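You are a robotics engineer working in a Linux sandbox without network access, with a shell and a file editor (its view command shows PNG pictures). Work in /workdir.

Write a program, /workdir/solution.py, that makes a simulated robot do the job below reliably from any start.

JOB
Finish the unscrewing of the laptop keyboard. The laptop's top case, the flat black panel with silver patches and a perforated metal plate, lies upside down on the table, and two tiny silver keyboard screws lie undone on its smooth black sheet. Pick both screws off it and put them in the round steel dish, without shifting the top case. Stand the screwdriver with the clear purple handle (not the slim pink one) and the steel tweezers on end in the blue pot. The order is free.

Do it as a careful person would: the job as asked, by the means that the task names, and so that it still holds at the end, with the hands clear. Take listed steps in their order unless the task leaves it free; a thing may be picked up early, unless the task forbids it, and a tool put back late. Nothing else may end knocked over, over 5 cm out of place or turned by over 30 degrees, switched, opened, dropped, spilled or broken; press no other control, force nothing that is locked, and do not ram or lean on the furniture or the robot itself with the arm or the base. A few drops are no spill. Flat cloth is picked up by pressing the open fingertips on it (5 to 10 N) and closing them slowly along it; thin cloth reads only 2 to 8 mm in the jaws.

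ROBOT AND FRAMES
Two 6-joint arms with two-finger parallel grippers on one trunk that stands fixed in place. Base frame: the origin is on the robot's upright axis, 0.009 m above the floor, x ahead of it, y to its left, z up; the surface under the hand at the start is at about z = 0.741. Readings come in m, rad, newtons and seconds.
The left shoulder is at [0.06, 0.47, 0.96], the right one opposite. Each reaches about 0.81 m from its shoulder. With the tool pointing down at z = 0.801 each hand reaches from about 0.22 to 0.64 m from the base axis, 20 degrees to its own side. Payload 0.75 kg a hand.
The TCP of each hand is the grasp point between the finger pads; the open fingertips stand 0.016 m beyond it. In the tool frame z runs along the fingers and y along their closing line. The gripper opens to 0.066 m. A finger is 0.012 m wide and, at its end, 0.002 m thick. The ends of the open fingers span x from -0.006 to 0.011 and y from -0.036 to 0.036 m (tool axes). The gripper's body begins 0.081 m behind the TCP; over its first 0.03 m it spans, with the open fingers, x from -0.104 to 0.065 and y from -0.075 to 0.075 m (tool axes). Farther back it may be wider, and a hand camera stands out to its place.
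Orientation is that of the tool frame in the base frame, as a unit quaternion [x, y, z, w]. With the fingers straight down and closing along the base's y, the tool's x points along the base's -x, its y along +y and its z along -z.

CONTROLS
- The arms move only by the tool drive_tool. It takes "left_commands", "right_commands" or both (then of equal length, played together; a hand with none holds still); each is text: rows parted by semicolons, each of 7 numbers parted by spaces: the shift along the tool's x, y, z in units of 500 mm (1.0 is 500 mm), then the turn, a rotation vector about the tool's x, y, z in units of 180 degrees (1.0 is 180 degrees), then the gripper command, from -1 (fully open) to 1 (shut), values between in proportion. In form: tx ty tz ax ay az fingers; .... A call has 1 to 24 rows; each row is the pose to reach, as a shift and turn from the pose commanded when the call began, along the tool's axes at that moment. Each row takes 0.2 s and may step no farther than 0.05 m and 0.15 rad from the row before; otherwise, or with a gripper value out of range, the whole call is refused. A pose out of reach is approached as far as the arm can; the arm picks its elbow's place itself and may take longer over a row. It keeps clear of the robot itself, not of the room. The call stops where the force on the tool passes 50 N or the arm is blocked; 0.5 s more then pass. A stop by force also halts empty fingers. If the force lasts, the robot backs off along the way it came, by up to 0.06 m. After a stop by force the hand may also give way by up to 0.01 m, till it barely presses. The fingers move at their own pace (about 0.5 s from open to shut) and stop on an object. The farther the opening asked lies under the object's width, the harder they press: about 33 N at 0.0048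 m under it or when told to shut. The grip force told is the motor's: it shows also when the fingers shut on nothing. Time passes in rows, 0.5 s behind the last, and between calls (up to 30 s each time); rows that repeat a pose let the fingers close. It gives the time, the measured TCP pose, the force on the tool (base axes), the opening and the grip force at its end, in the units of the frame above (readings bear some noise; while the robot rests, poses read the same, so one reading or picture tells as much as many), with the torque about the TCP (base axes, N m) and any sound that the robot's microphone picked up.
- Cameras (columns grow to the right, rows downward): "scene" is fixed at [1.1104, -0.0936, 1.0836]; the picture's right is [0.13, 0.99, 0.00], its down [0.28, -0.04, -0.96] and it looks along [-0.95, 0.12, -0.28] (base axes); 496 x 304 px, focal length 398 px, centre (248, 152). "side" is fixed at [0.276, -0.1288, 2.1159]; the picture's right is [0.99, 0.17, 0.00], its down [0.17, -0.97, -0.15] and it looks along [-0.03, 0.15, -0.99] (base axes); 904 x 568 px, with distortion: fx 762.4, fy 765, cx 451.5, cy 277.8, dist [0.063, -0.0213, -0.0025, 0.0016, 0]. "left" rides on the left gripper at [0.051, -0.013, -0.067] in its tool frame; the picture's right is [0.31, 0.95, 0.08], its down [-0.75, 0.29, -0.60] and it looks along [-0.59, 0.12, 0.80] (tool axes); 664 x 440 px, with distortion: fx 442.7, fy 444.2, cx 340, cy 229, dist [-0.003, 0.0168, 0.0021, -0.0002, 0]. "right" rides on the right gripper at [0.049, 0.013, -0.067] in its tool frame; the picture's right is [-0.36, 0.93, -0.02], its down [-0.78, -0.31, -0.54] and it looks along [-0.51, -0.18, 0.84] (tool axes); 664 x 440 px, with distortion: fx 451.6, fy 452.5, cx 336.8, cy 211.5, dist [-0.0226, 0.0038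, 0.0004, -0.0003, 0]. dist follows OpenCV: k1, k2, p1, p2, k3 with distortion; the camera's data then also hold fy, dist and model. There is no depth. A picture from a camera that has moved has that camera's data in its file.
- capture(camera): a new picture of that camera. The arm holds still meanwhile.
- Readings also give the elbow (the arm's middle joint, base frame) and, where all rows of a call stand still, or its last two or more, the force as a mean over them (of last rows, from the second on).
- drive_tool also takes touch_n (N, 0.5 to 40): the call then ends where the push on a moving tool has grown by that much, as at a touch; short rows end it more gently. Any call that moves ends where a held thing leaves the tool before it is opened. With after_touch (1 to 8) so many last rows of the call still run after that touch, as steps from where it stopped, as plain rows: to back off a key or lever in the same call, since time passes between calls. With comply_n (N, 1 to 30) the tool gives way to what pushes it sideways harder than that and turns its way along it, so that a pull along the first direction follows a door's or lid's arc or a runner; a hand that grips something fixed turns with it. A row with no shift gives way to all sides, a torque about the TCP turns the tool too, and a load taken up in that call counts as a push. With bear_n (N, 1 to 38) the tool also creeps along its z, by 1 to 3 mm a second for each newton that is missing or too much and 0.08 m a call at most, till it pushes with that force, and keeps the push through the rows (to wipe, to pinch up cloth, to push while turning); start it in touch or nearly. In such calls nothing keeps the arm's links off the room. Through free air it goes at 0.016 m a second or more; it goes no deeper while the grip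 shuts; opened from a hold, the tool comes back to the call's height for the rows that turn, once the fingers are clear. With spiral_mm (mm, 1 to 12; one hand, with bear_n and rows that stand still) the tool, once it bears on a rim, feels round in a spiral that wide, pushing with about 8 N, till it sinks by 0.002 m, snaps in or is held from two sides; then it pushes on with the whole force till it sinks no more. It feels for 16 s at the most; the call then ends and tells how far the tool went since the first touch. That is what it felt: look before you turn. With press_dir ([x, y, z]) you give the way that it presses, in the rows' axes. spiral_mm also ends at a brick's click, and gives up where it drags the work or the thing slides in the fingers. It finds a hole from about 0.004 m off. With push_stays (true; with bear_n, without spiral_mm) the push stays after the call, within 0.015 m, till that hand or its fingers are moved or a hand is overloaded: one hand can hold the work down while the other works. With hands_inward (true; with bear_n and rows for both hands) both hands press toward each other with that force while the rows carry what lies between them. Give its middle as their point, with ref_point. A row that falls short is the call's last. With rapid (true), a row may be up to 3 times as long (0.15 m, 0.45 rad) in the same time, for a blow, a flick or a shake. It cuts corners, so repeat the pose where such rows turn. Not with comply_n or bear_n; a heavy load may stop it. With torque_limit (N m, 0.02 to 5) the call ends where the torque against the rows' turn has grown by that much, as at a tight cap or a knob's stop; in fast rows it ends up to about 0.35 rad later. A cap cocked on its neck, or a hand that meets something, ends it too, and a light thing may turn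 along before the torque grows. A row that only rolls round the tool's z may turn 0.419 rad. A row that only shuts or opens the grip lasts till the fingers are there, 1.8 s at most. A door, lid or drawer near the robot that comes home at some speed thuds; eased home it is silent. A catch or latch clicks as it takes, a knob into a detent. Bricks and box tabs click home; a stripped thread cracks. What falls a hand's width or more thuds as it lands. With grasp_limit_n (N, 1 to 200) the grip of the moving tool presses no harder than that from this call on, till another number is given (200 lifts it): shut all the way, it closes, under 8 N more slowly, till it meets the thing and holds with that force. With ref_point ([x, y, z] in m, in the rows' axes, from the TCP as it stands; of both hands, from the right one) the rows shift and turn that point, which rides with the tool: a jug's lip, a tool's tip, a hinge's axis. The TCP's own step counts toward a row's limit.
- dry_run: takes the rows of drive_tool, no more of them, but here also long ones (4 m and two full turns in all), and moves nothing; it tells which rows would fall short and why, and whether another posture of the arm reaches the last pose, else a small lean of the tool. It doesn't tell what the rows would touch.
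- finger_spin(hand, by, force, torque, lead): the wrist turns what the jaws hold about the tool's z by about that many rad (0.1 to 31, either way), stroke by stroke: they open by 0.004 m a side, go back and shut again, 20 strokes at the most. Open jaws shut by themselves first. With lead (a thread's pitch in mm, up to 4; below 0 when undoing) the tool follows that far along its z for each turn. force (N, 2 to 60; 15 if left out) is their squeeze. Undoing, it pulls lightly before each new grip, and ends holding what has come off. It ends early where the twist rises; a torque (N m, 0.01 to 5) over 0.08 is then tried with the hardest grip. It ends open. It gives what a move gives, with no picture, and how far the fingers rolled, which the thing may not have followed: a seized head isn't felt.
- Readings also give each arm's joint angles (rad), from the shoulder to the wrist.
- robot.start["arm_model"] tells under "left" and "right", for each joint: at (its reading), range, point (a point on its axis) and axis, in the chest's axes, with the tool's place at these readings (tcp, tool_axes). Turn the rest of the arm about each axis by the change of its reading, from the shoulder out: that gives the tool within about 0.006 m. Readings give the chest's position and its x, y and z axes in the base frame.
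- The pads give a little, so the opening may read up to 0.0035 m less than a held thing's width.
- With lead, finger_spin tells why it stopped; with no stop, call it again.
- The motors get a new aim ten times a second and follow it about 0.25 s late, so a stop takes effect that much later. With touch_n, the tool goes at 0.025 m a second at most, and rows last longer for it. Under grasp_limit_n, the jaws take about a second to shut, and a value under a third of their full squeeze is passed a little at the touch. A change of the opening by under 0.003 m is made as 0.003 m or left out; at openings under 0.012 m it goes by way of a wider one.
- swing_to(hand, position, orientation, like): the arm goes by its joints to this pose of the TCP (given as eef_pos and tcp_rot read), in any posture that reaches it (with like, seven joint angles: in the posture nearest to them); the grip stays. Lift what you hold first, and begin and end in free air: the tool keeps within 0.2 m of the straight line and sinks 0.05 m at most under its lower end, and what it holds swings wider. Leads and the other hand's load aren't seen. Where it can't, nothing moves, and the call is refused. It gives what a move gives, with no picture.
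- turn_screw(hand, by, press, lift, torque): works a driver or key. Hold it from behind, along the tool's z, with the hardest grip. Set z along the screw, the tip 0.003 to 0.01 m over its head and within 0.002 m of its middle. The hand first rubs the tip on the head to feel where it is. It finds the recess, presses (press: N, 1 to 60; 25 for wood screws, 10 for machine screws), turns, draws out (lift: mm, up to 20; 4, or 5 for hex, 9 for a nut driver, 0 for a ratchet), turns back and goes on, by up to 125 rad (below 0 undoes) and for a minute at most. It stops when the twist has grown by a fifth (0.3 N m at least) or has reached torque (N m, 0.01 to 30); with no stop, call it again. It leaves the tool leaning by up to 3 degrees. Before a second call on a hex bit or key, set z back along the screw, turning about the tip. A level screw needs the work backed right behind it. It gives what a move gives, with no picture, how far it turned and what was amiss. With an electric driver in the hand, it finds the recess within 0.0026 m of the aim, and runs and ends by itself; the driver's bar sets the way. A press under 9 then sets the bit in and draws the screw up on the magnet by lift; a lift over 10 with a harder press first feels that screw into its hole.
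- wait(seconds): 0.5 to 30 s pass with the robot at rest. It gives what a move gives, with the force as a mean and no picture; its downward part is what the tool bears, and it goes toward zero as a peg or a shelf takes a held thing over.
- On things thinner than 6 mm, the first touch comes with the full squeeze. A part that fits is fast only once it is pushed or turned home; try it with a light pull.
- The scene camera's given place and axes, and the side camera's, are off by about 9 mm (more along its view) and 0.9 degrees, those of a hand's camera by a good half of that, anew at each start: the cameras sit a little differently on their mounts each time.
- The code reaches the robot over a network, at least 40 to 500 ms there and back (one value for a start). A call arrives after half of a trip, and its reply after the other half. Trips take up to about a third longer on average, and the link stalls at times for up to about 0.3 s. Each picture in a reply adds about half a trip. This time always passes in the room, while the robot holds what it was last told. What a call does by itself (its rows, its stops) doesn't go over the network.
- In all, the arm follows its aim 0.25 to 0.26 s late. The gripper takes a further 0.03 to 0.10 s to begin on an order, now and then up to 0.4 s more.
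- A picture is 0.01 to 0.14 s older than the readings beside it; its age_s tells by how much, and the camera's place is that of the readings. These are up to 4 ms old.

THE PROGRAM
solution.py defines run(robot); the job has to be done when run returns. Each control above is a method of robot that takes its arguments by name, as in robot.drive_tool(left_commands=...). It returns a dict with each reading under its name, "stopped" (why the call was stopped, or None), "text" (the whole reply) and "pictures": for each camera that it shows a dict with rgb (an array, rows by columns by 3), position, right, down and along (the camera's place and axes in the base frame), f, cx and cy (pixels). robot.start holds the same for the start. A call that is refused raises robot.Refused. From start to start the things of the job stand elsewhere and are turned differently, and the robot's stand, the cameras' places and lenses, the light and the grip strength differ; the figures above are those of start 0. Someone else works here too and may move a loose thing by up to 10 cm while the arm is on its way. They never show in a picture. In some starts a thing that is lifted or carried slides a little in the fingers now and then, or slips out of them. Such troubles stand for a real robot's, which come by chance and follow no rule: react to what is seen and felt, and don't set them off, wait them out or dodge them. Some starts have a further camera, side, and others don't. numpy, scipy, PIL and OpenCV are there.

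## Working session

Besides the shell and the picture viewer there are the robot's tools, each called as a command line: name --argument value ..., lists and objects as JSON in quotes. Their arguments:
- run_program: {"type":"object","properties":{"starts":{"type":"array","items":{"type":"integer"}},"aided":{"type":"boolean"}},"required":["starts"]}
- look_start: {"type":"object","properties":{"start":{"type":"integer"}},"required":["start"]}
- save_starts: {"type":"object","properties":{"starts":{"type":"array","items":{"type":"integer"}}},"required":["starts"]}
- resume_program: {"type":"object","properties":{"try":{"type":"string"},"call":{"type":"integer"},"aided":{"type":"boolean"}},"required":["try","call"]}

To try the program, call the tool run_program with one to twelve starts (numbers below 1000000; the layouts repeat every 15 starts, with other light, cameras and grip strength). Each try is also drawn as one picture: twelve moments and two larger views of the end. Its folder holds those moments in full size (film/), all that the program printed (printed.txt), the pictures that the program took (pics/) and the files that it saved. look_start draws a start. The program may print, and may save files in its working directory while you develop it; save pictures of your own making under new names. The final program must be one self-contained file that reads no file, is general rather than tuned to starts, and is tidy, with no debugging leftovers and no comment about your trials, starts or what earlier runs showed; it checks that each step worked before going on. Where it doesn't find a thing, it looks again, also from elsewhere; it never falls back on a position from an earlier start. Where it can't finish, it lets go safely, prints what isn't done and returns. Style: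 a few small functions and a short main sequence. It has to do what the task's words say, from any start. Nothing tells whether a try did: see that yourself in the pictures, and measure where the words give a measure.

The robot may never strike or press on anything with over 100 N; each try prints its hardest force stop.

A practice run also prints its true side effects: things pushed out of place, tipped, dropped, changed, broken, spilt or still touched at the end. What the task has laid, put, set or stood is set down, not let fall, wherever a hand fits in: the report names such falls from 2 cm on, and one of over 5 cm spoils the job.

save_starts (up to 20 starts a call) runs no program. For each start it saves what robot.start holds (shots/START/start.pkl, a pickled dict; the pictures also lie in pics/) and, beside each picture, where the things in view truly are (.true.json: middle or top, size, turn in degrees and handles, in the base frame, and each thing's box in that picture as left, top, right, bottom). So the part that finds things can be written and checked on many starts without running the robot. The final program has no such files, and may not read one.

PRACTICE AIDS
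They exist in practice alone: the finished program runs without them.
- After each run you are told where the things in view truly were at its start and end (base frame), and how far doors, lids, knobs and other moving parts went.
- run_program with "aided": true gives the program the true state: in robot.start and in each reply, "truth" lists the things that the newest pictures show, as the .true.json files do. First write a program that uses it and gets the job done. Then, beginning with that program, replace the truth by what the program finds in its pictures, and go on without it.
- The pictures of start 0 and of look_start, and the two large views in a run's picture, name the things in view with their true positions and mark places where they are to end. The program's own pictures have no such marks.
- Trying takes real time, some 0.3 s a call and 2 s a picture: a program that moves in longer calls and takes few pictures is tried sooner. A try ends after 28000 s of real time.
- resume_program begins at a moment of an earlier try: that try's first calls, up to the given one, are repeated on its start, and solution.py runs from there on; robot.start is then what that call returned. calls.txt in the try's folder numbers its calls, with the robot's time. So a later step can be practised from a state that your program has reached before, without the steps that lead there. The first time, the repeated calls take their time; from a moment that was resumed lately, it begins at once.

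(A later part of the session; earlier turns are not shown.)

```bash
cd /workdir && cat parts/c_find.py parts/d_arm.py
```

```text
# ---------------------------------------------------------------- finding things

def box(left, right, low, high):
    """A region, as a function that tells how many mm a point lies inside it."""
    return lambda u, v: np.minimum(np.minimum(u - left, right - u), np.minimum(v - low, high - v))


def disc(radius):
    return lambda u, v: radius - np.hypot(u, v)


def around(region, near, far):
    return lambda u, v: np.minimum(-region(u, v) - near, region(u, v) + far)


def union(*regions):
    return lambda u, v: np.max([region(u, v) for region in regions], 0)


def blade(u, v):
    return np.minimum(box(-62, 62, -4.2, 4.2)(u, v), (72 - u) / 9 - abs(v))


def black_sheet(u, v):
    return np.minimum(box(-142, 142, -77, 24)(u, v), -union(PLATE, PATCHES)(u, v))


PANEL = box(-151, 151, -99, 99)
PLATE = union(box(-57, 36, -24, 24), box(-57, 85, -24, 8), box(-65, 26, -29, -13))
PATCHES = union(box(-130, -116, -38, -24), box(-4, 9, -46, -32), box(52, 73, -61, -42))
HANDLE, SHAFT = box(-67, -3, -6, 6), box(0, 66, -1.5, 1.5)

# A kind of thing: half its length and width, the heights of its outline, the least fit that counts, and its parts in mm.
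Kind = namedtuple("Kind", "name half_length half_width heights least parts")
CASE = Kind("top case", 0.151, 0.099, [SHEET], 0.18, [
    (BRIGHT, PLATE), (BRIGHT, box(-143, -77, 26, 93)), (DARK, black_sheet), (DARK, box(115, 145, 0, 70)),
    (OTHER, around(PANEL, -10, 0)), (WOOD, around(PANEL, 0, 10))])
DISH = Kind("dish", 0.058, 0.058, [0.021], 0.33, [
    (STEEL, disc(45)), (OTHER, around(disc(58), -8, 0)), (WOOD, around(disc(58), 0, 10))])
POT = Kind("pot", 0.039, 0.039, [0.03, RIM], 0.12, [
    (DARK, disc(39)), (BLUE, around(disc(39), -8, 0)), (WOOD, around(disc(39), 0, 15))])
SCREWDRIVER = Kind("screwdriver", 0.0675, 0.007, [0.006], 0.15, [
    (PURPLE, HANDLE), (OTHER, box(-67, -3, 3.5, 5.5)), (OTHER, box(-67, -3, -5.5, -3.5)), (OTHER, SHAFT),
    (WOOD, around(union(HANDLE, SHAFT), 1, 6)), (WOOD, box(5, 45, 3, 6)), (WOOD, box(5, 45, -6, -3))])
TWEEZERS = Kind("tweezers", 0.0625, 0.004, [0.003], 0.25, [
    (STEEL, blade), (STEEL, box(-60, 0, -3, 3)), (OTHER, union(box(-62, -54, -4, 4), box(50, 62, -1, 1))),
    (WOOD, union(box(-68, -63, -4, 4), around(box(55, 60, 0, 0), 3, 5))),
    (WOOD, box(-62, 62, 5, 11)), (WOOD, box(-62, 62, -11, -5))])
Found = namedtuple("Found", "centre angle score")
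HEAD, FINE = 0.003, 0.00025


def mosaic(views, points, heights):
    """A top-down map of materials; wood shows wherever it is seen at one of the heights."""
    total, weights = np.zeros(points.shape[:2] + (len(MATERIALS),), np.float32), np.full(points.shape[:2], 1e-9, np.float32)
    for view in views:
        left, top, columns, rows = cv2.boundingRect(np.uint8(apart(points, view.gaze(TABLE)) < 0.4))
        near = np.s_[top:top + rows + 1, left:left + columns + 1]
        layers, seen = zip(*(view.sample(points[near] + Z * height, view.materials) for height in heights))
        seen = np.all(seen, 0)
        layers = np.array(layers)[:, seen] / 255
        layers[..., WOOD] = layers[..., WOOD].max(0)
        weight = np.linalg.norm(points[near][seen] - view.position, axis=1)**-4
        total[near][seen] += layers.min(0) * weight[:, None]
        weights[near][seen] += weight
    return total / weights[..., None]


def best_fit(kind, views, centre, reach, step, angles):
    """The place and angle, within reach of the centre, at which all parts of the thing fit best."""
    cells = round((np.hypot(kind.half_length, kind.half_width) + 0.01) / step)
    points = grid(centre, *np.full(2, cells * step) + reach, step)
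    layers, best = cv2.split(mosaic(views, points, kind.heights)), Found(centre, 0.0, 0.0)
    for angle in [0.0] if kind.half_length == kind.half_width else angles:
        u, v, _ = np.moveaxis(1000 * grid(0, cells * step, cells * step, step, -angle), -1, 0)
        score = 1
        for material, region in kind.parts:
            stamp = np.float32(ramp(region(u, v), -500 * step, 500 * step))
            score = score * cv2.matchTemplate(layers[material], stamp / stamp.sum(), cv2.TM_CCORR)
        _, top, _, (column, row) = cv2.minMaxLoc(score)
        if top > best.score:
            best = Found(points[row + cells, column + cells], angle, top)
    return best


def find(kind, views, centre, reach):
    """Look for a thing in the pictures, first coarsely and then finely."""
    step = np.clip(kind.half_length / 32, 0.002, 0.005)
    rough = best_fit(kind, views, centre, reach, step, np.radians(np.arange(0, 360, 4)))
    angles = rough.angle + np.radians(np.add.outer([0, 180], np.arange(-3, 3.1, 0.5)).ravel())
    return best_fit(kind, views, rough.centre, 0.01, step / 4, angles)


def specks(views, points, colour, least, region=True):
    """Spots of a screw head's size that outdo their surroundings in a mix of colours, the clearest first."""
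    ring, scores = np.uint8(abs(np.hypot(*np.mgrid[-17:18, -17:18]) - 16) < 0.7), []
    spot = ramp(np.hypot(*np.mgrid[-10:11, -10:11]), 10, 5)
    for view in views:
        rgb, seen = view.sample(points, view.rgb)
        light = cv2.morphologyEx(np.float32(np.log(rgb + 15.0) @ colour), cv2.MORPH_CLOSE, np.ones((7, 7)))
        contrast = cv2.filter2D(light, -1, spot / spot.sum()) - cv2.dilate(cv2.GaussianBlur(light, (0, 0), 2), ring)
        scores.append(np.ma.array(contrast, mask=cv2.erode(seen, np.ones((9, 9))) == 0))
    score, found = np.ma.median(np.ma.stack(scores), 0).filled(0) * region, []
    tops = []  # dev
    while score.max() > least:
        tops.append(score.max())  # dev
        found.append(points[np.unravel_index(score.argmax(), score.shape)] - HEAD * Z)
        score[apart(points, found[-1]) < 0.005] = 0
    trace('specks', colour, np.array(tops), score.max())
    return found


# ---------------------------------------------------------------- moving an arm

BODY = np.vstack([np.column_stack(choices([-0.104, -0.05, 0, 0.065], [-0.075, -0.025, 0.025, 0.075], [-0.081, -0.111])),
                  np.column_stack(choices([-0.04, 0.04], [-0.04, 0.04], [-0.16, -0.23]))])
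TAPER = [(0.007, 0.002, 0.016), (0.014, 0.015, -0.014), (0.022, 0.028, -0.045), (0.025, 0.032, -0.07)]
# Where the fingertips take a thing, the hand's axes in the thing's frame, and how much of it hangs below them.
Grasp = namedtuple("Grasp", "tip rotation in_hand hanging")


class Failed(Exception):
    """A step did not work."""


class Lost(Failed):
    """A thing has to be looked for all over the table."""


def flanks(opening):
    """Points on the outside of the fingers, in the tool frame."""
    return np.vstack([np.column_stack(choices([-x, x], np.array([-1, 0, 1]) * (y + opening / 2), [z])) for x, y, z in TAPER])


def friction(q):
    return np.array([0.0025, 0.0094, 0.0065, 0.002, 0.003, 0.003]) + [0, 0.0013, 0, 0.0015, 0.0008, 0] * abs(load(q))


def sag(q):
    return np.array([0, 0.002, 0.0065, 0, 0, 0]) + [0, 0.003, 0, 0.005, 0.002, 0] * load(q)


def strain(q):
    """A cost of postures that grows toward a straight elbow and rules out a straight wrist."""
    usable = (q[..., 2] > 0.3) & (abs(q[..., 4]) > 0.2)
    return np.where(usable, ramp(q[..., 2], 0.8, 0.3)**2 + 0.05 * abs(q[..., [3, 5]]).sum(-1), np.inf)


class Arm:
    def __init__(self, robot, name):
        mirror = -1 if name == "left" else 1
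        self.robot, self.name = robot, name
        self.signs, self.shoulder = np.array([mirror, 1, 1, mirror, 1, mirror]), np.array([0.06, -0.47 * mirror, 0.96])
        self.errors, self.bracket = np.zeros(len(SPREAD)), np.zeros(3)
        self.read(robot.start)
        self.aim, self.opening, self.last_view, self.held = self.q, OPEN, None, None

    def read(self, reply):
        self.q = np.delete(reply[f"{self.name}_joint angles"], 2) * self.signs
        self.width, self.height = reply[f"{self.name}_width"], reply[f"{self.name}_eef_pos"][2]

    def pose(self, q=None):
        return fingertips(self.shoulder, self.q if q is None else q, self.errors)

    def solve(self, tip, rotation, flip=1):
        """Joint readings that put the fingertips there, NaN where none do."""
        q = wanted = inverse(self.shoulder, tip - rotation @ TIP, rotation, flip)
        for _ in range(3):
            q = np.nan_to_num(q)
            q = q + wanted - true_angles(q, self.errors)
        return np.where(((q > LOWEST) & (q < HIGHEST)).all(-1, keepdims=True), q, np.nan)

    def outline(self):
        """Points on the hand and on the tool that it holds, in the tool frame."""
        points = [BODY, flanks(max(self.opening, self.width))]
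        if self.held:
            points.append(TIP + np.outer(self.held.hanging * np.linspace(-0.3, 1, 10), self.held.in_hand[0]))
        return np.vstack(points)

    def snap(self):
        self.last_view = View(self.robot.capture(camera=self.name)["pictures"][self.name], self)
        return self.last_view

    def moved(self, reply, aim):
        self.read(reply)
        self.aim = self.q - sag(self.q) if reply["stopped"] else aim
        if reply["stopped"]:
            raise Failed(reply["stopped"])

    def swing(self, q):
        """Go to a posture by the joints, or in rows along the same way if the robot plans no swing."""
        aim = q - sag(q)
        position, rotation = forward(self.shoulder, aim)
        try:
            self.moved(self.robot.swing_to(hand=self.name, position=position.tolist(),
                                           orientation=Rotation.from_matrix(rotation).as_quat().tolist(),
                                           like=np.insert(q * self.signs, 2, 0).tolist()), aim)
        except self.robot.Refused:
            for aims in np.split(np.linspace(self.aim, aim, 41)[1:], 2):
                self.drive(aims)
            trace('rows', self.q, q)

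    def settle(self):
        self.read(self.robot.wait(seconds=0.7))

    def drive(self, aims, **options):
        """Send joint aims as rows of tool poses."""
        origin, axes = forward(self.shoulder, self.aim)
        positions, rotations = forward(self.shoulder, np.array(aims))
        rows = np.column_stack([(positions - origin) @ axes / 0.5, Rotation.from_matrix(axes.T @ rotations).as_rotvec() / np.pi,
                                np.full(len(aims), 1 - 2 * self.opening / OPEN)])
        options[f"{self.name}_commands"] = "; ".join(" ".join(f"{value:.6f}" for value in row) for row in rows)
        self.moved(self.robot.drive_tool(**options), aims[-1])

    def grip(self, opening, force=200):
        self.opening = opening
        self.drive([self.aim] * 6, grasp_limit_n=force)

    def release(self):
        self.grip(min(2.4 * self.width + 0.004, OPEN))
        self.held = None

    def glide(self, tip, rotation, stride=0.008, press=0.0):
        """Move the fingertips in a straight line, with aims that make up for the joints' sag and friction."""
        start, facing = self.pose()
        share = np.linspace(0, 1, int(np.clip(np.linalg.norm(tip - start) / stride, 4, 21)))
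        twist = Rotation.from_matrix(facing.T @ rotation).as_rotvec()
        path = self.solve(start + np.outer(share, tip - start), facing @ turn(twist, share), np.sign(self.q[4]))
        if np.isnan(path).any():
            raise Failed("a move is out of reach")
        aims = path - sag(path) + friction(path) * np.clip(np.gradient(path, share, axis=0) / 0.002, -1, 1)
        self.drive([*aims, aims[-1], aims[-1]] + press * self.per_metre())

    def line_up(self, tip):
        """Trim waist and wrist until the shoulder alone would bring the fingertips to the place."""
        joints = np.eye(6)[[0, 1, 4]]
        for _ in range(8):
            here = self.pose()[0]
            slopes = (self.pose(self.q + 0.001 * joints)[0] - here) / 0.001
            change = np.linalg.lstsq(slopes.T, tip - here, rcond=0.05)[0] * [1, 0, 1]
            if np.linalg.norm(change @ slopes) < 0.001:
                break
            self.drive([self.aim + np.clip(0.7 * change, -0.03, 0.03) @ joints])
        trace('line_up', _, change @ slopes * 1000)

    def per_metre(self):
        """The turn of the shoulder that lowers the fingertips by a metre, at their present reach."""
        return SHOULDER / apart(self.pose()[0], self.shoulder)

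    def hover(self, tip, rotation, height):
        self.glide(*self.pose(self.solve(tip, rotation) - height * self.per_metre()))
        self.line_up(tip)

    def lead(self):
        """How far the shoulder's aim lies below the one at which it would push neither way."""
        return (self.aim + sag(self.q) - self.q)[1]

    def touch_down(self, lowest, ease=True):
        """Lower the shoulder in small steps until the fingertips stop following it, then ease off."""
        heights = [self.height]
        while len(heights) < 4 or heights[-4] - heights[-1] > 0.0008 or self.lead() < friction(self.q)[1] + 0.004:
            if self.pose()[0][2] < lowest:
                raise Failed("the fingertips met nothing")
            self.drive([self.aim + 0.0035 * SHOULDER])
            heights.append(self.height)
        trace('touch', np.diff(heights) * 1000, (self.lead() - friction(self.q)[1]) * 1000)
        if ease:
            self.drive([self.aim - (self.lead() + 0.3 * friction(self.q)[1]) * SHOULDER])
            trace('eased', (self.height - heights[-1]) * 1000)
            if self.height > heights[-1] + 0.0005:
                self.touch_down(lowest, False)

    def lift(self, height):
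        """Rise by the shoulder alone, which drags nothing along."""
        rise = (self.lead() + friction(self.q)[1]) * SHOULDER + height * self.per_metre()
        self.drive(np.linspace(self.aim, self.aim - rise, 8)[1:])

    def set_down(self, tip, rotation):
        """From just over a place: put what is held on the surface there."""
        self.hover(tip, rotation, 0.014)
        self.touch_down(tip[2] - 0.012)
        self.check_hold()
        self.release()
        self.lift(0.06)

    def check_hold(self):
        if self.width < 0.0012:
            raise Failed("the fingers are empty")
```

```bash
cd /workdir && cat parts/e_bench.py parts/f_screws.py
```

```text
# ---------------------------------------------------------------- the bench: what lies where, and safe ways over it

PARKED = np.array([0, -0.3, 1.6, 0, 1.7, 0])
SWEEP = [[-0.1, 1.5, 0, 2.05, 0], [0.3, 1.05, 0, 2.0, 0], [0.6, 0.5, 0, 1.85, 0], [0.3, 1.05, 0, 1.7, 0]]
CELL = 0.003


def scene_rays(picture):
    rows, columns = np.indices(picture["rgb"].shape[:2])[..., None]
    return ((columns - picture["cx"]) * picture["right"] + (rows - picture["cy"]) * picture["down"]) / picture["f"] + picture["along"]


def bare_wood(picture):
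    return wood(cv2.GaussianBlur(picture["rgb"], (0, 0), 1))


def table_points(picture):
    """Points of the table top that the fixed camera shows."""
    rays = scene_rays(picture)[::8, ::8][bare_wood(picture)[::8, ::8]]
    rays = rays[rays[:, 2] < -0.05]
    return picture["position"] + rays * (TABLE - picture["position"][2]) / rays[:, 2:]


def cheapest(cost, complaint):
    if not np.isfinite(cost).any():
        raise Failed(complaint)
    return np.nanargmin(cost)


def distances(mask):
    return cv2.distanceTransform(np.uint8(~mask), cv2.DIST_L2, 5) * CELL


class Bench:
    def __init__(self, robot):
        self.robot, self.arms = robot, [Arm(robot, "left"), Arm(robot, "right")]
        self.calibration, self.things, self.cells = Calibration(self.arms), {}, None
        self.leaning, self.tried, self.hidden = [], [], ~bare_wood(robot.start["pictures"]["scene"])

    def at(self, point, height=0.0):
        """The point at a height over the table."""
        return point * [1, 1, 0] + Z * (self.calibration.table + height)

    def nearest_arm(self, *points):
        return min(self.arms, key=lambda arm: apart(np.array(points), arm.shoulder).max())

    def on_chart(self, chart, points):
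        return map_coordinates(chart, np.moveaxis(points - self.cells[0, 0], -1, 0)[1::-1] / CELL, order=0, mode="nearest")

    def room(self, tip, rotation, outline, bulky=0.23, flat=0.025):
        """The hand's least distance from the trunk, the pot, and bulky and flat things of these heights, at each pose."""
        points = tip[..., None, :] + (outline - TIP) @ np.swapaxes(rotation, -1, -2)
        height = points[..., 2] - self.calibration.table
        gaps = [height - flat, (abs(points - [0, 0, 0.8]) - [0.18, 0.6, 0.035]).max(-1)]
        if self.things:
            pot = self.at(self.things[POT.name].centre)
            gaps += [np.maximum(apart(points, pot) - POT.half_width, height - RIM),
                     np.maximum(self.on_chart(self.to_bulky, points), height - bulky)]
            gaps += [np.linalg.norm(points - pot - reach * level(angle) - top * Z, axis=-1) - 0.012
                     for angle in self.leaning for reach, top in ((0.04, 0.115), (0.052, 0.105))]
        return np.min(gaps, (0, -1))

    def travel(self, arm, q):
        """Swing to a posture, with the shoulder raised no more than it takes to keep clear."""
        for other in self.arms:
            if other is not arm and q is not PARKED:
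                self.park(other)
        up, down = choices(*[np.arange(0, 1, 0.07)] * 2)
        corners = np.broadcast_arrays(arm.q, arm.q - np.outer(up, SHOULDER), q - np.outer(down, SHOULDER), q)
        rise, over, sink = (np.minimum(self.room(*arm.pose(np.linspace(a, b, 30)), arm.outline()), 0.035)
                            for a, b in zip(corners, corners[1:]))
        best = np.argmin(up + down + 300 * (rise[0] - rise.min(0) - over.min(0) + sink[-1] - sink.min(0)))
        for a, b in zip(corners, corners[1:]):
            for stage in np.linspace(a[best], b[best], 1 + int(np.ceil((abs(b - a)[best] * [1, 1, 1, 1, 1, 0.3]).max())))[1:]:
                arm.swing(stage)
        arm.settle()
        if abs(arm.q - q).max() > 0.3:
            raise Failed("the arm did not arrive")

    def park(self, arm):
        if abs(arm.q - PARKED).max() > 0.1:
            self.travel(arm, PARKED)

    def sweep(self, arm, offset):
        """Pictures of all the table that lies before an arm."""
        table, views = table_points(self.robot.start["pictures"]["scene"]), []
        arm.grip(OPEN)
        for index, angle in enumerate(np.radians(np.arange(offset - 140, 81, 7)) * arm.signs[0]):
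            if (apart(table, arm.shoulder + 0.5 * level(angle)) < 0.15).sum() > 1:
                self.travel(arm, np.r_[angle, SWEEP[index % len(SWEEP)]])
                views.append(arm.snap())
        if views and not arm.bracket.any():
            arm.bracket = fit_bracket(views)
        return views

    def survey(self, offset):
        """Look over the whole table, find the things and chart the free space."""
        views = [view for arm in self.arms for view in self.sweep(arm, offset)]
        self.calibration.learn(views)
        gazes = np.array([view.gaze(self.calibration.table) for view in views])
        centre, reach = (gazes.min(0) + gazes.max(0)) / 2, np.ptp(gazes[:, :2], axis=0) / 2 + 0.15
        things = {kind.name: find(kind, views, centre, reach) for kind in (CASE, DISH, POT, SCREWDRIVER, TWEEZERS)}
        trace('survey', len(views), *[(k[:3], round(f.score, 2)) for k, f in things.items()])
        self.cells = grid(centre, *reach, CELL)
        layers = mosaic(views, self.cells, [0])
        self.to_anything = distances(layers[..., SURELY_WOOD] < 0.5)
        table = cv2.fillConvexPoly(np.zeros(layers.shape[:2]), cv2.convexHull(cv2.findNonZero(np.uint8(self.to_anything > 0.01))), 1)
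        unknown = table * layers[..., OTHER] > 0.7
        for kind in (CASE, DISH, POT):
            local = (self.cells - things[kind.name].centre) @ turn(Z, things[kind.name].angle)
            unknown &= (abs(local) - [kind.half_length, kind.half_width, 1]).max(-1) > 0.025
        self.things, self.to_bulky = things, distances(distances(~unknown) > 0.025) - 0.025

    def look(self, arm, points, distance, unlike=()):
        """A picture of the points from as nearly above as the arm manages, and from elsewhere than the given ones."""
        model, points = arm.last_view or arm.snap(), points.reshape(-1, 3)
        tilt, heading, spin, far = choices(np.arange(0, 0.9, 0.14), *[np.radians(np.arange(0, 360, 30))] * 2, [1, 1.3])
        mount, sight = model.mount + arm.bracket, model.mount_axes @ [0, -0.25 if arm.held else -0.12, 1]
        upright = Rotation.align_vectors([Z, Y], [sight, Y], [100, 1])[0].as_matrix()
        rotation = turn(Z, heading) @ turn(Y, tilt) @ turn(Z, spin) @ DOWN @ upright
        eye = points.mean(0) - distance * far[:, None] * (rotation @ sight)
        tip = eye + rotation @ (TIP - mount)
        if not arm.held and arm.opening < OPEN:
            arm.grip(OPEN)
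        q, pixels = arm.solve(tip, rotation), model.project_tool((points - tip[:, None]) @ rotation + TIP)
        hidden = 1 - map_coordinates(model.clear(arm.width), pixels.T[::-1], order=0).mean(0)
        cost = 15 * hidden + tilt + far + strain(q) + 0.1 * abs(q - arm.q).sum(1)
        cost[(self.room(tip, rotation, arm.outline()) < 0.04) | (apart(tip, arm.shoulder) > 0.74)] = np.inf
        for view in unlike:
            cost += 2 * ramp(np.linalg.norm(eye - view.position, axis=1), 0.45 * distance, 0)
        self.travel(arm, q[cheapest(cost, "there is no place to look from")])
        self.calibration.learn([arm.snap()])
        return arm.last_view

    def cover(self, kind, margin, step):
        """A grid of points over a thing where it was last seen."""
        found = self.things[kind.name]
        return grid(self.at(found.centre, kind.heights[-1]), kind.half_length + margin, kind.half_width + margin, step, found.angle)

    def locate(self, arm, kind):
        """Look at a thing closely, and again from elsewhere until a picture shows all of it. Returns that picture."""
        views, distance = [], 0.25
        for _ in range(4):
            views.append(self.look(arm, self.cover(kind, 0.02, 0.02), distance, views))
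            found = find(kind, views[-1:], self.at(self.things[kind.name].centre), 0.2)
            trace('locate', kind.name, found.centre * 1000, np.degrees(found.angle), found.score, truly(kind))
            if found.score < kind.least:
                distance = 0.35
                continue
            self.things[kind.name], distance = found, 0.25
            if views[-1].sample(self.cover(kind, 0.006, 0.004), views[-1].rgb)[1].mean() > 0.97:
                return views[-1]
        raise Lost(f"the {kind.name} is not where it was seen")

    def disturbed(self, kind):
        """Whether the fixed camera shows bare wood that the pot or the dish has hidden so far."""
        picture = self.robot.capture(camera="scene")["pictures"]["scene"]
        bare, hidden = bare_wood(picture), self.hidden
        self.hidden = hidden & ~bare
        middle = self.at(self.things[kind.name].centre, kind.heights[-1] / 2) - picture["position"]
        rays = scene_rays(picture)
        near = np.linalg.norm(np.cross(rays, middle), axis=-1) < kind.half_width * np.linalg.norm(rays, axis=-1)
        trace('disturbed', kind.name, (near & hidden & bare).sum(), (near & hidden).sum(), near.sum(), truly(kind))
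        return (near & hidden & bare).sum() > 0.12 * (near & hidden).sum()

    def approach(self, arm, tip, rotation, height):
        """Bring the fingertips to just over a place."""
        self.travel(arm, arm.solve(tip, rotation) - SHOULDER * 0.06 / apart(tip, arm.shoulder))
        arm.hover(tip, rotation, height)

    def pick(self, arm, grasp, force):
        """From just over a thing: touch down around it, close and lift."""
        arm.touch_down(grasp.tip[2] - 0.012, ease=not grasp.hanging)
        touch = arm, arm.q, grasp.tip[2] - self.calibration.table
        trace('at', (arm.pose()[0] - grasp.tip) @ grasp.rotation * 1000)
        arm.grip(0, force)
        trace('width', arm.width * 1000)
        arm.check_hold()
        arm.held = grasp
        arm.lift(0.04)
        arm.check_hold()
        self.calibration.touches.append(touch)


# ---------------------------------------------------------------- the screws

def reach_down(bench, arm, point, headings):
    """The most nearly upright turn of the hand that reaches a low point."""
    tilt, heading = choices(np.arange(0, 0.8, 0.05), headings)
    rotation = turn(np.cross(point - arm.shoulder, Z) / apart(point, arm.shoulder), tilt) @ turn(Z, heading) @ DOWN
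    tip = point + np.outer(0.005 * tilt, Z)
    room = bench.room(tip, rotation, BODY, bulky=0)
    free = np.min([bench.on_chart(bench.to_anything, tip + side * rotation[..., 1]) for side in (-0.01, 0.01)], 0)
    cost = 3 * tilt + strain(arm.solve(tip, rotation)) + ramp(free, 0.01, 0) + np.where(room > 0.005, 2 * ramp(room, 0.03, 0), np.inf)
    best = cheapest(cost, "the place is out of reach")
    return tip[best], rotation[best]


def screws_in_dish(bench, arm):
    view = bench.locate(arm, DISH)
    centre = bench.at(bench.things[DISH.name].centre, DISH_FLOOR + HEAD)
    points = grid(centre, 0.05, 0.05, FINE)
    return specks([view], points, [0, -1, 0], 0.05, apart(points, centre) < 0.04)


def screws_on_sheet(bench, arm):
    """Look at the whole top case, then closely at its black sheet from several sides."""
    views = [bench.look(arm, bench.cover(CASE, 0.02, 0.03), 0.38)]
    while True:
        case = find(CASE, views, bench.at(bench.things[CASE.name].centre), 0.12)
        trace('case', case.centre * 1000, np.degrees(case.angle), case.score, truly(CASE))
        if case.score < CASE.least:
            raise Lost("the top case is not where it was seen")
        bench.things[CASE.name] = case
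        points = grid(bench.at(case.centre, SHEET + HEAD), 0.15, 0.085, FINE, case.angle)
        u, v, _ = np.moveaxis(1000 * (points - case.centre) @ turn(Z, case.angle), -1, 0)
        if len(views) > 2:
            screws = specks(views[1:], points, [1, 0, 0], 0.25, black_sheet(u, v) > -1)
            if screws or len(views) > 4:
                return screws
        views.append(bench.look(arm, points[:280:70, 120:-120:120], 0.26, views))


def screws_on_table(bench, arm):
    """Search the bare wood around the way from the top case to the dish."""
    case, dish = bench.things[CASE.name], bench.things[DISH.name]
    for share, aside in zip(*choices([0.65, 0.1, 1.2], [0, -0.13, 0.13])):
        centre = bench.at(case.centre + share * (dish.centre - case.centre) + aside * level(case.angle + np.pi / 2), HEAD)
        points, views = grid(centre, 0.1, 0.08, FINE, case.angle), []
        for _ in range(2):
            views.append(bench.look(arm, points[::80, ::80], 0.26, views))
        screws = [screw for screw in specks(views, points, [-1, 0, 1], 0.3)
                  if mosaic(views, grid(screw, 0.006, 0.006, 0.001), [0])[..., SURELY_WOOD].mean() > 0.6]
        if screws:
            return screws
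    raise Lost("no loose screw is to be seen")


def take_screw(bench, arm):
    """Pinch up a screw; on the top case the fingers close along its length, which does not turn it."""
    screws, colour, turns = screws_on_sheet(bench, arm), [1, 0, 0], [90, 270]
    if not screws:
        screws, colour, turns = screws_on_table(bench, arm), [-1, 0, 1], range(0, 360, 15)
    tip, rotation = reach_down(bench, arm, screws[0], bench.things[CASE.name].angle + np.radians(turns))
    arm.grip(0.016)
    bench.approach(arm, tip, rotation, 0.016)
    points = grid(screws[0] + HEAD * Z, 0.012, 0.012, FINE)
    below = specks([arm.snap()], points, colour, 0.15, apart(points, tip) < 0.005)
    trace('hover', [(h - screws[0]) @ rotation * 1000 for h in below], truly('screw'))
    if not below:
        raise Failed("the screw is not between the fingers")
    tip = tip + (below[0] - screws[0]) / 2
    arm.line_up(tip)
    bench.pick(arm, Grasp(tip, rotation, np.eye(3), 0.0), 7)


def lay_in_dish(bench, arm, offset):
    """Set the held screw down in the dish, unless that is seen to have been moved."""
    spot = bench.at(bench.things[DISH.name].centre + offset, DISH_FLOOR)
    tip, rotation = reach_down(bench, arm, spot, np.radians(np.arange(0, 360, 15)))
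    bench.approach(arm, tip, rotation, 0.035)
    arm.check_hold()
    if bench.disturbed(DISH):
        return False
    arm.set_down(tip, rotation)
    return True


def move_screw(bench, count):
    """Bring the screws in the dish up to this count, each a little to one side of its middle."""
    arm = bench.nearest_arm(bench.things[CASE.name].centre, bench.things[DISH.name].centre)
    there = len(screws_in_dish(bench, arm))
    if there >= count:
        return
    take_screw(bench, arm)
    while not lay_in_dish(bench, arm, 0.012 * (-1)**there * level(bench.things[CASE.name].angle)):
        bench.locate(arm, DISH)
    if len(screws_in_dish(bench, arm)) < count:
        raise Failed("a screw is missing in the dish")
    trace('END', truly('screw'), truly(DISH))
```

```bash
cd /workdir && cat parts/g_tools.py parts/h_main.py dev/wrap.py dev/p.sh dev/ed.py
```

```text
# ---------------------------------------------------------------- the screwdriver and the tweezers

# Where each may be held, measured back from its middle; how far the hand may roll there; the cost of that hold.
HOLDS = {TWEEZERS.name: [(0.052, 0.1, 0.3), (0.042, 0.14, 0), (0.005, 0.2, 1)],
         SCREWDRIVER.name: [(0.042, 0.6, 0), (0.032, 0.6, 0.5), (0.012, 0.6, 1)]}
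PULL = 0.06


def grasps(bench, arm, kind):
    """The best ways in which an arm can take a lying tool, each with its cost."""
    found = bench.things[kind.name]
    index, pitch, roll, side = choices(range(3), np.radians(np.arange(-35, 46, 5)), np.linspace(-1, 1, 13), [0, np.pi])
    hold, most_roll, cost = np.array(HOLDS[kind.name])[index].T
    in_hand = turn(X, roll * most_roll) @ turn(Y, -pitch) @ turn(Z, side) @ DOWN
    rotation = turn(Z, found.angle) @ in_hand
    tip = bench.at(found.centre) - np.outer(hold, level(found.angle)) + np.outer(abs(in_hand[:, 2, :2]) @ [0.005, 0.014], Z)
    room = np.minimum(bench.room(tip, rotation, BODY, bulky=0), bench.room(tip, rotation, flanks(0.03), bulky=-1, flat=-1))
    cost += strain(arm.solve(tip, rotation)) + pitch**2 + 1.3 * abs(roll) + np.where(room > 0, 4 * ramp(room, 0.015, 0)**2, np.inf)
    for earlier in bench.tried:
        cost += ramp(np.linalg.norm(rotation - earlier.rotation, axis=(1, 2)) + 10 * apart(tip, earlier.tip), 0.4, 0)
    return [(cost[i], Grasp(tip[i], rotation[i], in_hand[i], kind.half_length + hold[i])) for i in np.argsort(cost)[:200]]


def insertion(bench, arm, grasp):
    """The cost, the pose and the posture high above it, of the best way to stand a held tool on the pot's floor."""
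    heading, lean, flip = choices(np.radians(np.arange(0, 360, 5)), [-0.3, -0.2, 0.2, 0.3], [1, -1])
    frame = turn(Z, heading) @ turn(Y, np.pi / 2 + lean)
    up, rotation = -frame[..., 0], frame @ grasp.in_hand
    tip = bench.at(bench.things[POT.name].centre, POT_FLOOR) + grasp.hanging * up
    if bench.leaning:  # Pass by the side of the tool that leans across the pot.
        along, aside = level(bench.leaning[-1]), level(bench.leaning[-1] + np.pi / 2)
        tip -= np.outer(np.copysign(0.013, up @ aside), aside) + np.outer(0.02 * up @ along, along)
    low, high = (arm.solve(tip + Z * rise, rotation, flip) for rise in (0, 0.12))
    room = np.min([bench.room(tip + Z * rise, rotation, np.vstack([BODY, flanks(0.022)]), bulky=0) for rise in (0, 0.025, 0.05)], 0)
    cost = (strain(low) + strain(high) + 0.5 * np.nan_to_num(abs(high - low).max(1))**2 + 0.3 - abs(lean)
            + np.where(room > 0.004, 2 * ramp(room, 0.025, 0), np.inf) + 2 * ramp(bench.room(tip, rotation, BODY), 0.02, 0))
    best = np.argmin(cost)
    return cost[best], tip[best], rotation[best], high[best]


def near_pot(bench, arm):
    return apart(bench.things[POT.name].centre, arm.shoulder) < 0.84


def best_grasp(bench, arm, kind):
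    """The cost and the grasp with which an arm best takes a tool; one that cannot go on to the pot is the last resort."""
    lowest, best = 100 + apart(bench.things[kind.name].centre, arm.shoulder), None
    for cost, grasp in grasps(bench, arm, kind):
        if cost < lowest:
            cost += min(insertion(bench, arm, grasp)[0], 20) if near_pot(bench, arm) else 20
        if cost < lowest:
            lowest, best = cost, grasp
    return lowest, best


def close_in(bench, arm, kind, tip, rotation):
    """Bring the fingertips just over a tool, and see that it still lies as the arm's last picture showed it."""
    before, strip = arm.last_view, grid(bench.at(tip, kind.heights[0]), 0.045, 0.002, 0.001, bench.things[kind.name].angle)
    bench.approach(arm, tip, rotation, 0.018)
    (then, seen_then), (now, seen_now) = (view.sample(strip, view.materials) for view in (before, arm.snap()))
    trace('shifted', np.mean(cv2.absdiff(then, now)[..., WOOD] * (seen_then & seen_now)) / 255, (seen_then & seen_now).mean(), truly(kind))
    if np.mean(cv2.absdiff(then, now)[..., WOOD] * (seen_then & seen_now)) > 0.22 * 255:
        raise Failed("the tool has been moved")


def draw_nearer(bench, arm, kind):
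    """Slide a tool that lies too far out for a grasp toward the arm, under the shut fingertips."""
    found = bench.things[kind.name]
    outward = np.arctan2(*(found.centre - arm.shoulder)[1::-1])
    pulls = -PULL * level(outward + np.radians([0, -15, 15, -30, 30, -45, 45]))
    way = bench.cover(kind, 0, 0.01).reshape(-1, 1, 1, 3) + np.multiply.outer([0.5, 1], pulls)
    pull = pulls[ramp(bench.on_chart(bench.to_anything, way), 0.012, 0).sum((0, 1)).argmin()]
    spot = found.centre - 0.03 * np.cos(found.angle - outward) * level(found.angle)
    tip, rotation = reach_down(bench, arm, bench.at(spot, kind.heights[0]), [outward, outward + np.pi])
    arm.grip(0)
    close_in(bench, arm, kind, tip, rotation)
    arm.line_up(tip + 0.004 * level(outward))
    arm.touch_down(tip[2] - 0.015, ease=False)
    trace('draw', (arm.pose()[0] - tip) * 1000, pull * 1000, rotation[2], truly(kind))
    arm.glide(arm.pose()[0] + pull, rotation, 0.003, press=0.005)
    arm.lift(0.05)
    bench.things[kind.name] = found._replace(centre=found.centre + pull)


def pass_on(bench, arm, kind):
    """Lay the held tool on a free spot from which the arm nearer to the pot can take it by its end."""
    grasp, taker = arm.held, bench.nearest_arm(bench.things[POT.name].centre)
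    spots = bench.cells[::5, ::5][bench.to_anything[::5, ::5] > 0.025]
    spots = spots[(apart(spots, arm.shoulder) < 0.72) & (apart(spots, taker.shoulder) < 0.75)]
    index, angle = choices(range(len(spots)), np.radians(np.arange(0, 360, 10)))
    tip, rotation = spots[index] * [1, 1, 0] + Z * grasp.tip[2], turn(Z, angle) @ grasp.in_hand
    centre = tip + (grasp.hanging - kind.half_length) * level(angle)
    free = np.min([bench.on_chart(bench.to_anything, centre + length * level(angle)) for length in np.linspace(-0.065, 0.065, 9)], 0)
    end, ways = centre - 0.048 * level(angle), [turn(Z, angle + np.pi) @ turn(Y, pitch) @ DOWN for pitch in (0, 0.2, 0.4)]
    taking = np.min([strain(taker.solve(end, way)) + 3 * ramp(bench.room(end, way, BODY), 0.02, 0) for way in ways], 0)
    cost = strain(arm.solve(tip, rotation)) + 2 * taking + 2 * ramp(free, 0.05, 0.015) + apart(tip, grasp.tip)
    best = cheapest(np.where((free > 0.012) & (bench.room(tip, rotation, BODY) > 0), cost, np.inf), "there is no free spot to lay it on")
    trace('pass', tip[best], np.degrees(angle[best]), free[best], taking[best], cost[best])
    bench.approach(arm, tip[best], rotation[best], 0.035)
    arm.set_down(tip[best], rotation[best])
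    bench.things[kind.name] = bench.things[kind.name]._replace(centre=centre[best], angle=angle[best])


def take_tool(bench, kind):
    if bench.things[kind.name].score < 0.55 * kind.least:
        raise Lost("the tool is nowhere to be seen")
    arm = min(bench.arms, key=lambda arm: best_grasp(bench, arm, kind)[0])
    if near_pot(bench, arm):
        bench.locate(arm, POT)
    for _ in range(4):
        bench.locate(arm, kind)
        cost, grasp = best_grasp(bench, arm, kind)
        if grasp:
            break
        draw_nearer(bench, arm, kind)
    else:
        raise Failed("the tool stays out of reach")
    trace('plan', cost, arm.name, grasp.hanging * 1000, np.degrees(np.arcsin(grasp.in_hand[:2, 2])), grasp.in_hand[0, 0])
    bench.tried.append(grasp)
    inward = (arm.shoulder - grasp.tip) / apart(arm.shoulder, grasp.tip)
    arm.grip(2 * kind.half_width * (1 + 1.2 * inward[2] * abs(inward[:2] @ grasp.rotation[:2, 1])) + 0.015)
    close_in(bench, arm, kind, grasp.tip, grasp.rotation)
    bench.pick(arm, grasp, 25)
    return arm


def lower_into_pot(bench, arm):
    """Stand the held tool on the pot's floor and let go, unless the pot is seen to have been moved."""
    cost, tip, rotation, high = insertion(bench, arm, arm.held)
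    if cost == np.inf:
        raise Failed("the pot is out of reach")
    bench.travel(arm, high)
    arm.check_hold()
    for rise in (0.1, 0.06, 0):
        arm.glide(tip + rise * Z, rotation, 0.006)
        if bench.disturbed(POT):
            arm.glide(*arm.pose(high))
            return False
    trace('down', rotation[2], (arm.pose()[0] - tip) * 1000, arm.width * 1000, truly(TWEEZERS), truly(SCREWDRIVER))
    up = -rotation @ arm.held.in_hand[0]
    arm.release()
    arm.glide(tip + 0.07 * Z - 0.02 * rotation[:, 2], rotation)
    bench.leaning.append(np.arctan2(up[1], up[0]))
    return True


def stand_tool(bench, kind):
    """Stand a tool on end in the pot, laying it down for a better grasp or the other arm if need be."""
    arm = take_tool(bench, kind)
    if insertion(bench, arm, arm.held)[0] == np.inf:
        pass_on(bench, arm, kind)
        arm = take_tool(bench, kind)
    while not lower_into_pot(bench, arm):
        bench.locate(arm, POT)
    lying = find(kind, [bench.locate(arm, POT)], bench.at(bench.things[POT.name].centre), 0.2)
    trace('END', lying.score, truly(kind), truly(POT))
    if lying.score > kind.least and apart(lying.centre, bench.things[POT.name].centre) > POT.half_width:
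        bench.things[kind.name] = lying
        raise Failed("the tool lies beside the pot")


# ---------------------------------------------------------------- the job

def let_go(bench, arm):
    """After a failed step: put back what is still held and get clear of the table."""
    if arm.held and arm.width > 0.0012:
        try:
            bench.approach(arm, arm.held.tip, arm.held.rotation, 0.035)
            arm.set_down(arm.held.tip, arm.held.rotation)
        except (Failed, bench.robot.Refused) as trouble:
            print(f"Could not put it back: {trouble}")
    if arm.opening == 0:
        arm.release()
    if arm.pose()[0][2] < bench.calibration.table + 0.05:
        arm.lift(0.06)


def attempt(bench, name, step, *details):
    """Try a step a few times, and tell whether it worked."""
    for _ in range(5):
        try:
            step(bench, *details)
            return True
        except (Failed, bench.robot.Refused) as trouble:
            print(f"{name}: {trouble}")
            for arm in bench.arms:
                let_go(bench, arm)
            if isinstance(trouble, Lost):
                break
    return False


def run(robot):
    bench = Bench(robot)
    steps = [("first screw into the dish", move_screw, 1), ("second screw into the dish", move_screw, 2),
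             ("tweezers into the pot", stand_tool, TWEEZERS), ("screwdriver into the pot", stand_tool, SCREWDRIVER)]
    for offset in (0, 14, 7):
        if steps and attempt(bench, "survey", Bench.survey, offset):
            steps = [step for step in steps if not attempt(bench, *step)]
    for arm in bench.arms:
        attempt(bench, "hands clear", Bench.park, arm)
    print("Not done: " + ", ".join(step[0] for step in steps) if steps else "Done.")


# ---- development wrapper ----
import pickle as _pickle, traceback as _tb, time as _time
np.set_printoptions(precision=4, suppress=True, linewidth=170)
def trace(*a): print('%.0f/%d' % (REC.t, len(REC.log) - 1), *[np.round(x, 2 if np.max(np.abs(x), initial=0) < 20 else 1) if isinstance(x, (np.ndarray, float, np.floating)) else x for x in a])
def truly(kind):
    if kind == 'screw': return ' '.join('<%d %d %.1f t%s>' % (*np.multiply(t['centre'], 1000), t.get('tilt')) for t in REC.screws)
    t = REC.T.get({'top case': 'laptop top case', 'dish': 'steel screw dish', 'pot': 'blue tool pot', 'screwdriver': 'clear purple screwdriver', 'tweezers': 'steel tweezers'}[kind.name])
    return '<%d %d %d y%s t%s z%s>' % (*np.round(np.multiply(t['centre'], 1000)), t.get('yaw'), t.get('tilt'), t.get('foot_top_z')) if t else ''
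def _light(x):
    if isinstance(x, View): return ('View', REC.ids[id(x.rgb)][0], x.arm.name, x.arm.bracket.copy(), {k: v for k, v in x.__dict__.items() if k in ('q', 'width', 'focal', 'middle', 'dist', 'mount', 'mount_axes', 'position', 'axes')})
    if isinstance(x, Kind): return ('Kind', x.name)
    if isinstance(x, (list, tuple)): return [_light(y) for y in x]
    return None if callable(x) else x
def _watch(name):
    f = globals()[name]
    def g(*a, **k):
        r = f(*a, **k); REC.seen.append((name, len(REC.log) - 1, _light(a), _light(r))); return r
    globals()[name] = g
for _n in ('specks', 'find', 'describe'):
    if _n in globals(): _watch(_n)
def note(name, *a): REC.seen.append((name, len(REC.log) - 1, _light(a), None))
class _Rec:
    def __init__(s, robot):
        s._r = robot; s.start = robot.start; s.Refused = robot.Refused; s.log = []; s.seen = []; s.ids = {}; s.T = {}; s.screws = []; s.t = 0; s.keep('start', {}, robot.start)
    def keep(s, n, kw, r):
        c = dict(r); c['pictures'] = {k: dict(p, rgb=None) for k, p in r.get('pictures', {}).items()}
        for k, p in r.get('pictures', {}).items():
            c['pictures'][k]['png'] = cv2.imencode('.png', p['rgb'])[1].tobytes(); s.ids[id(p['rgb'])] = len(s.log), p['rgb']
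        s.log.append((n, kw, c)); s.t = r.get('t', s.t)
        for t in r.get('truth', []): s.T[t['name']] = t
        s.screws = [t for t in r.get('truth', []) if t['name'] == 'keyboard screw'] or s.screws
    def __getattr__(s, n):
        def f(**kw):
            try: r = getattr(s._r, n)(**kw)
            except s.Refused as e:
                print('REFUSED', n, str(e)[:300]); raise
            s.keep(n, kw, r)
            if r.get('stopped'): print('STOPPED', len(s.log) - 1, r['stopped'])
            return r
        return f
_run = run
def run(robot):
    global REC
    REC = _Rec(robot); t0 = _time.time()
    try: _run(REC)
    except Exception: print(_tb.format_exc())
    finally:
        _pickle.dump(REC.log, open('log.pkl', 'wb')); _pickle.dump(REC.seen, open('seen.pkl', 'wb'))
    trace('real time', _time.time() - t0, 'cpu', _time.process_time())
    print(' \n' * 1500)
#!/bin/bash
# p.sh RUNGLOB [grep pattern]
for r in /workdir/runs/$1*; do echo "== $(basename $r)"; grep -v '^ *$' $r/printed.txt | grep -E "${2:-.}" | cut -c1-200; done
def sub(f,a,b):
    f='/workdir/parts/'+f.removesuffix('.py')+'.py';s=open(f).read();assert s.count(a)==1,(f,a,s.count(a));open(f,'w').write(s.replace(a,b))
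def between(f,a,b,new):
    """replace from a up to (not including) b; b=None: to the end"""
    f='/workdir/parts/'+f.removesuffix('.py')+'.py';s=open(f).read();assert s.count(a)==1,(f,a,s.count(a));i=s.index(a);j=len(s) if b is None else s.index(b,i+1);open(f,'w').write(s[:i]+new+s[j:])
```

```bash
cd /workdir && cat /tmp/x.py; cat dev/t22.py dev/logs.py; dev/p.sh 019; dev/p.sh 018_start70 | sed -n 1,200p | grep -nE "plan|width|empty|tweez|at |touch" | tail -40; ls runs | tail -20; df -h /workdir | tail -1
```

```text
def run(robot):
    arm = Arm(robot, "left"); arm.opening = 0; q = arm.q.copy()
    def show(t): trace(t, arm.width * 1000, arm.height * 1000, truly(TWEEZERS))
    try:
        for i in range(4):
            arm.read(robot.wait(seconds=1.0)); show('wait')
        for i in range(5):
            arm.swing(q - 0.07 * SHOULDER); show('up')
            arm.swing(q); show('down')
    except Failed as e: print(e)
from ds import *
for spec in sys.argv[1:]:
  run,hand,a,b=spec.split(':');L=logs.load(run,False);print(run)
  for i in range(int(a),int(b)):
    n,kw,r=L[i];l=r['last'];T=[t for t in r.get('truth',[]) if t['name']=='steel tweezers']
    if T:
        t=T[0];R=Rotation.from_quat(l[hand+'_tcp_rot']).as_matrix();print(i,n,l['t'],np.array(l[hand+'_eef_pos'])*1000,l[hand+'_width'],l[hand+'_gripper_force'],(np.array(t['centre'])-l[hand+'_eef_pos'])@R*1000,t.get('tilt'),t['foot_top_z'],[k for k in r if 'sound' in k or 'hear' in k])
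import pickle,cv2,numpy as np
def load(run,pics=True):
    L=pickle.load(open(f'/workdir/runs/{run}/log.pkl','rb'));last=None
    for n,kw,r in L:
        if 't' in r: last=r
        r['last']=last
        for p in r.get('pictures',{}).values():
            if pics: p['rgb']=cv2.imdecode(np.frombuffer(p['png'],np.uint8),1)
            del p['png']
    return L
def truth(L):
    T={};S=[]
    for n,kw,r in L:
        for t in r.get('truth',[]):
            T.setdefault(t['name'],t)
            if t['name']=='keyboard screw' and all(np.linalg.norm(np.subtract(t['centre'],s))>.003 for s in S): S.append(t['centre'])
    return T,S
== 019_start70
327/1 wait 7.7 815.1 <601 743 798 y124.0 t5 z[0.796, 0.8]>
329/2 wait 7.7 815.1 <601 743 798 y124.0 t5 z[0.796, 0.8]>
330/3 wait 7.7 815.1 <601 743 798 y124.0 t5 z[0.796, 0.8]>
332/4 wait 7.7 815.1 <601 743 798 y124.0 t5 z[0.796, 0.8]>
STOPPED 5 stopped (left hand): the held thing left the tool; the commanded pose is now the measured one
stopped (left hand): the held thing left the tool; the commanded pose is now the measured one
333/5 real time 15.06 cpu 0.48
13:127/98 touch [-0.2 -3.5 -0.9 -1.6 -0.4 -3.2 -1.7 -1.  -1.3 -1.8 -0.8  0.  -0.1  0. ] 8.08
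15:128/99 at [-0.67 -2.82  0.55]
16:130/100 width 3.8
20:156/125 touch [-0.8 -0.5 -1.  -2.4 -1.3 -1.7 -0.5 -1.1 -0.8 -2.3  0.   0.   0. ] 10.05
35:205/164 touch [-1.3 -2.4 -1.2 -2.9 -0.2 -1.9 -1.9 -0.2 -3.   0.  -0.8  0.  -0.1  0. ] 15.12
37:206/165 at [ 0.11 -0.5   0.39]
38:208/166 width 3.8
42:233/190 touch [-1.1 -1.5 -1.5 -0.5 -1.2 -0.5 -2.9 -0.8 -1.8 -0.5 -0.2  0. ] 4.14
48:253/204 locate tweezers [643.3 773.1 760.9] 124.0 0.63 <643 766 760 y124.0 t0 z[0.76, 0.761]>
52:279/226 touch [-1.3 -2.9 -1.8  0.1 -4.  -1.8 -1.3 -3.8 -3.5  0.5 -0.1 -1.5  0.4 -0.2  0.1] 14.59
54:293/233 locate tweezers [592.1 747.4 760.8] 125.0 0.63 <591 740 760 y124.0 t0 z[0.76, 0.761]>
55:293/233 plan 1.63 left 114.5 [-5.  -1.9] 1.0
58:320/253 touch [ 0.1  1.  -3.8 -0.8 -4.1 -0.4  0.  -3.7 -3.2  0.  -0.2 -0.3] 6.12
59:320/253 at [-1.21  0.67  0.55]
60:323/254 width 7.7
62:tweezers into the pot: stopped (left hand): the held thing left the tool; the commanded pose is now the measured one
64:341/264 locate tweezers [613.6 750.4 760.2] 124.0 0.57 <612 743 760 y124.0 t0 z[0.76, 0.761]>
65:341/264 plan 2.81 left 104.5 [ 0.   -8.02] 1.0
68:363/282 touch [-1.5 -1.8 -3.1 -0.2 -4.8  0.  -3.3 -3.2  0.1 -0.6  0. ] 4.73
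69:363/282 at [ 1.65  0.35 -0.09]
70:366/283 width 7.3
72:tweezers into the pot: stopped (left hand): the held thing left the tool; the commanded pose is now the measured one
74:383/294 locate tweezers [631.6 754.4 759.9] 119.0 0.54 <630 747 760 y119.0 t0 z[0.76, 0.761]>
75:383/294 plan 22.6 left 67.5 [ -5.   -11.41] -1.0
78:412/318 touch [-2.2 -1.9 -2.1 -0.1 -2.2 -3.9  0.  -4.3 -0.2 -0.9  0.1 -0.2  0. ] 16.86
79:412/318 at [1.58 0.78 0.5 ]
80:415/319 width 7.7
84:437/339 touch [ 0.  -1.  -2.2 -4.5 -0.1 -0.1 -2.9 -1.9 -2.1 -0.5 -0.1  0. ] 13.24
87:454/351 locate tweezers [552.5 820.  759.7] 99.5 0.62 <551 813 760 y99.0 t0 z[0.76, 0.761]>
88:454/351 plan 0.58 left 114.5 [5. 0.] 1.0
91:479/371 touch [ 0.  -3.2 -2.8 -2.  -0.7 -1.6 -2.8 -1.8 -2.6  0.  -1.3 -0.1  0.  -0.4] 12.09
92:479/371 at [-0.28  1.53  0.65]
93:482/372 width 7.7
104:532/398 plan 0.81 left 109.5 [25.  0.] 0.91
107:563/423 touch [-1.4 -1.  -1.4 -1.2 -1.9 -2.4  0.  -0.7 -2.1 -0.4 -1.2 -3.1 -0.4 -1.   0.  -0.1  0. ] 11.11
108:563/423 at [-0.62  0.3   0.47]
109:566/424 width 9.8
014_start78
014_start79
016_start28
016_start64
016_start68
016_start70
016_start71
016_start75
016_start76
016_start78
017_start28
017_start55
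017_start64
017_start70
017_start71
017_start73
018_start25
018_start55
018_start70
019_start70
/dev/vda        252G  5.9G   76G   8% /
```

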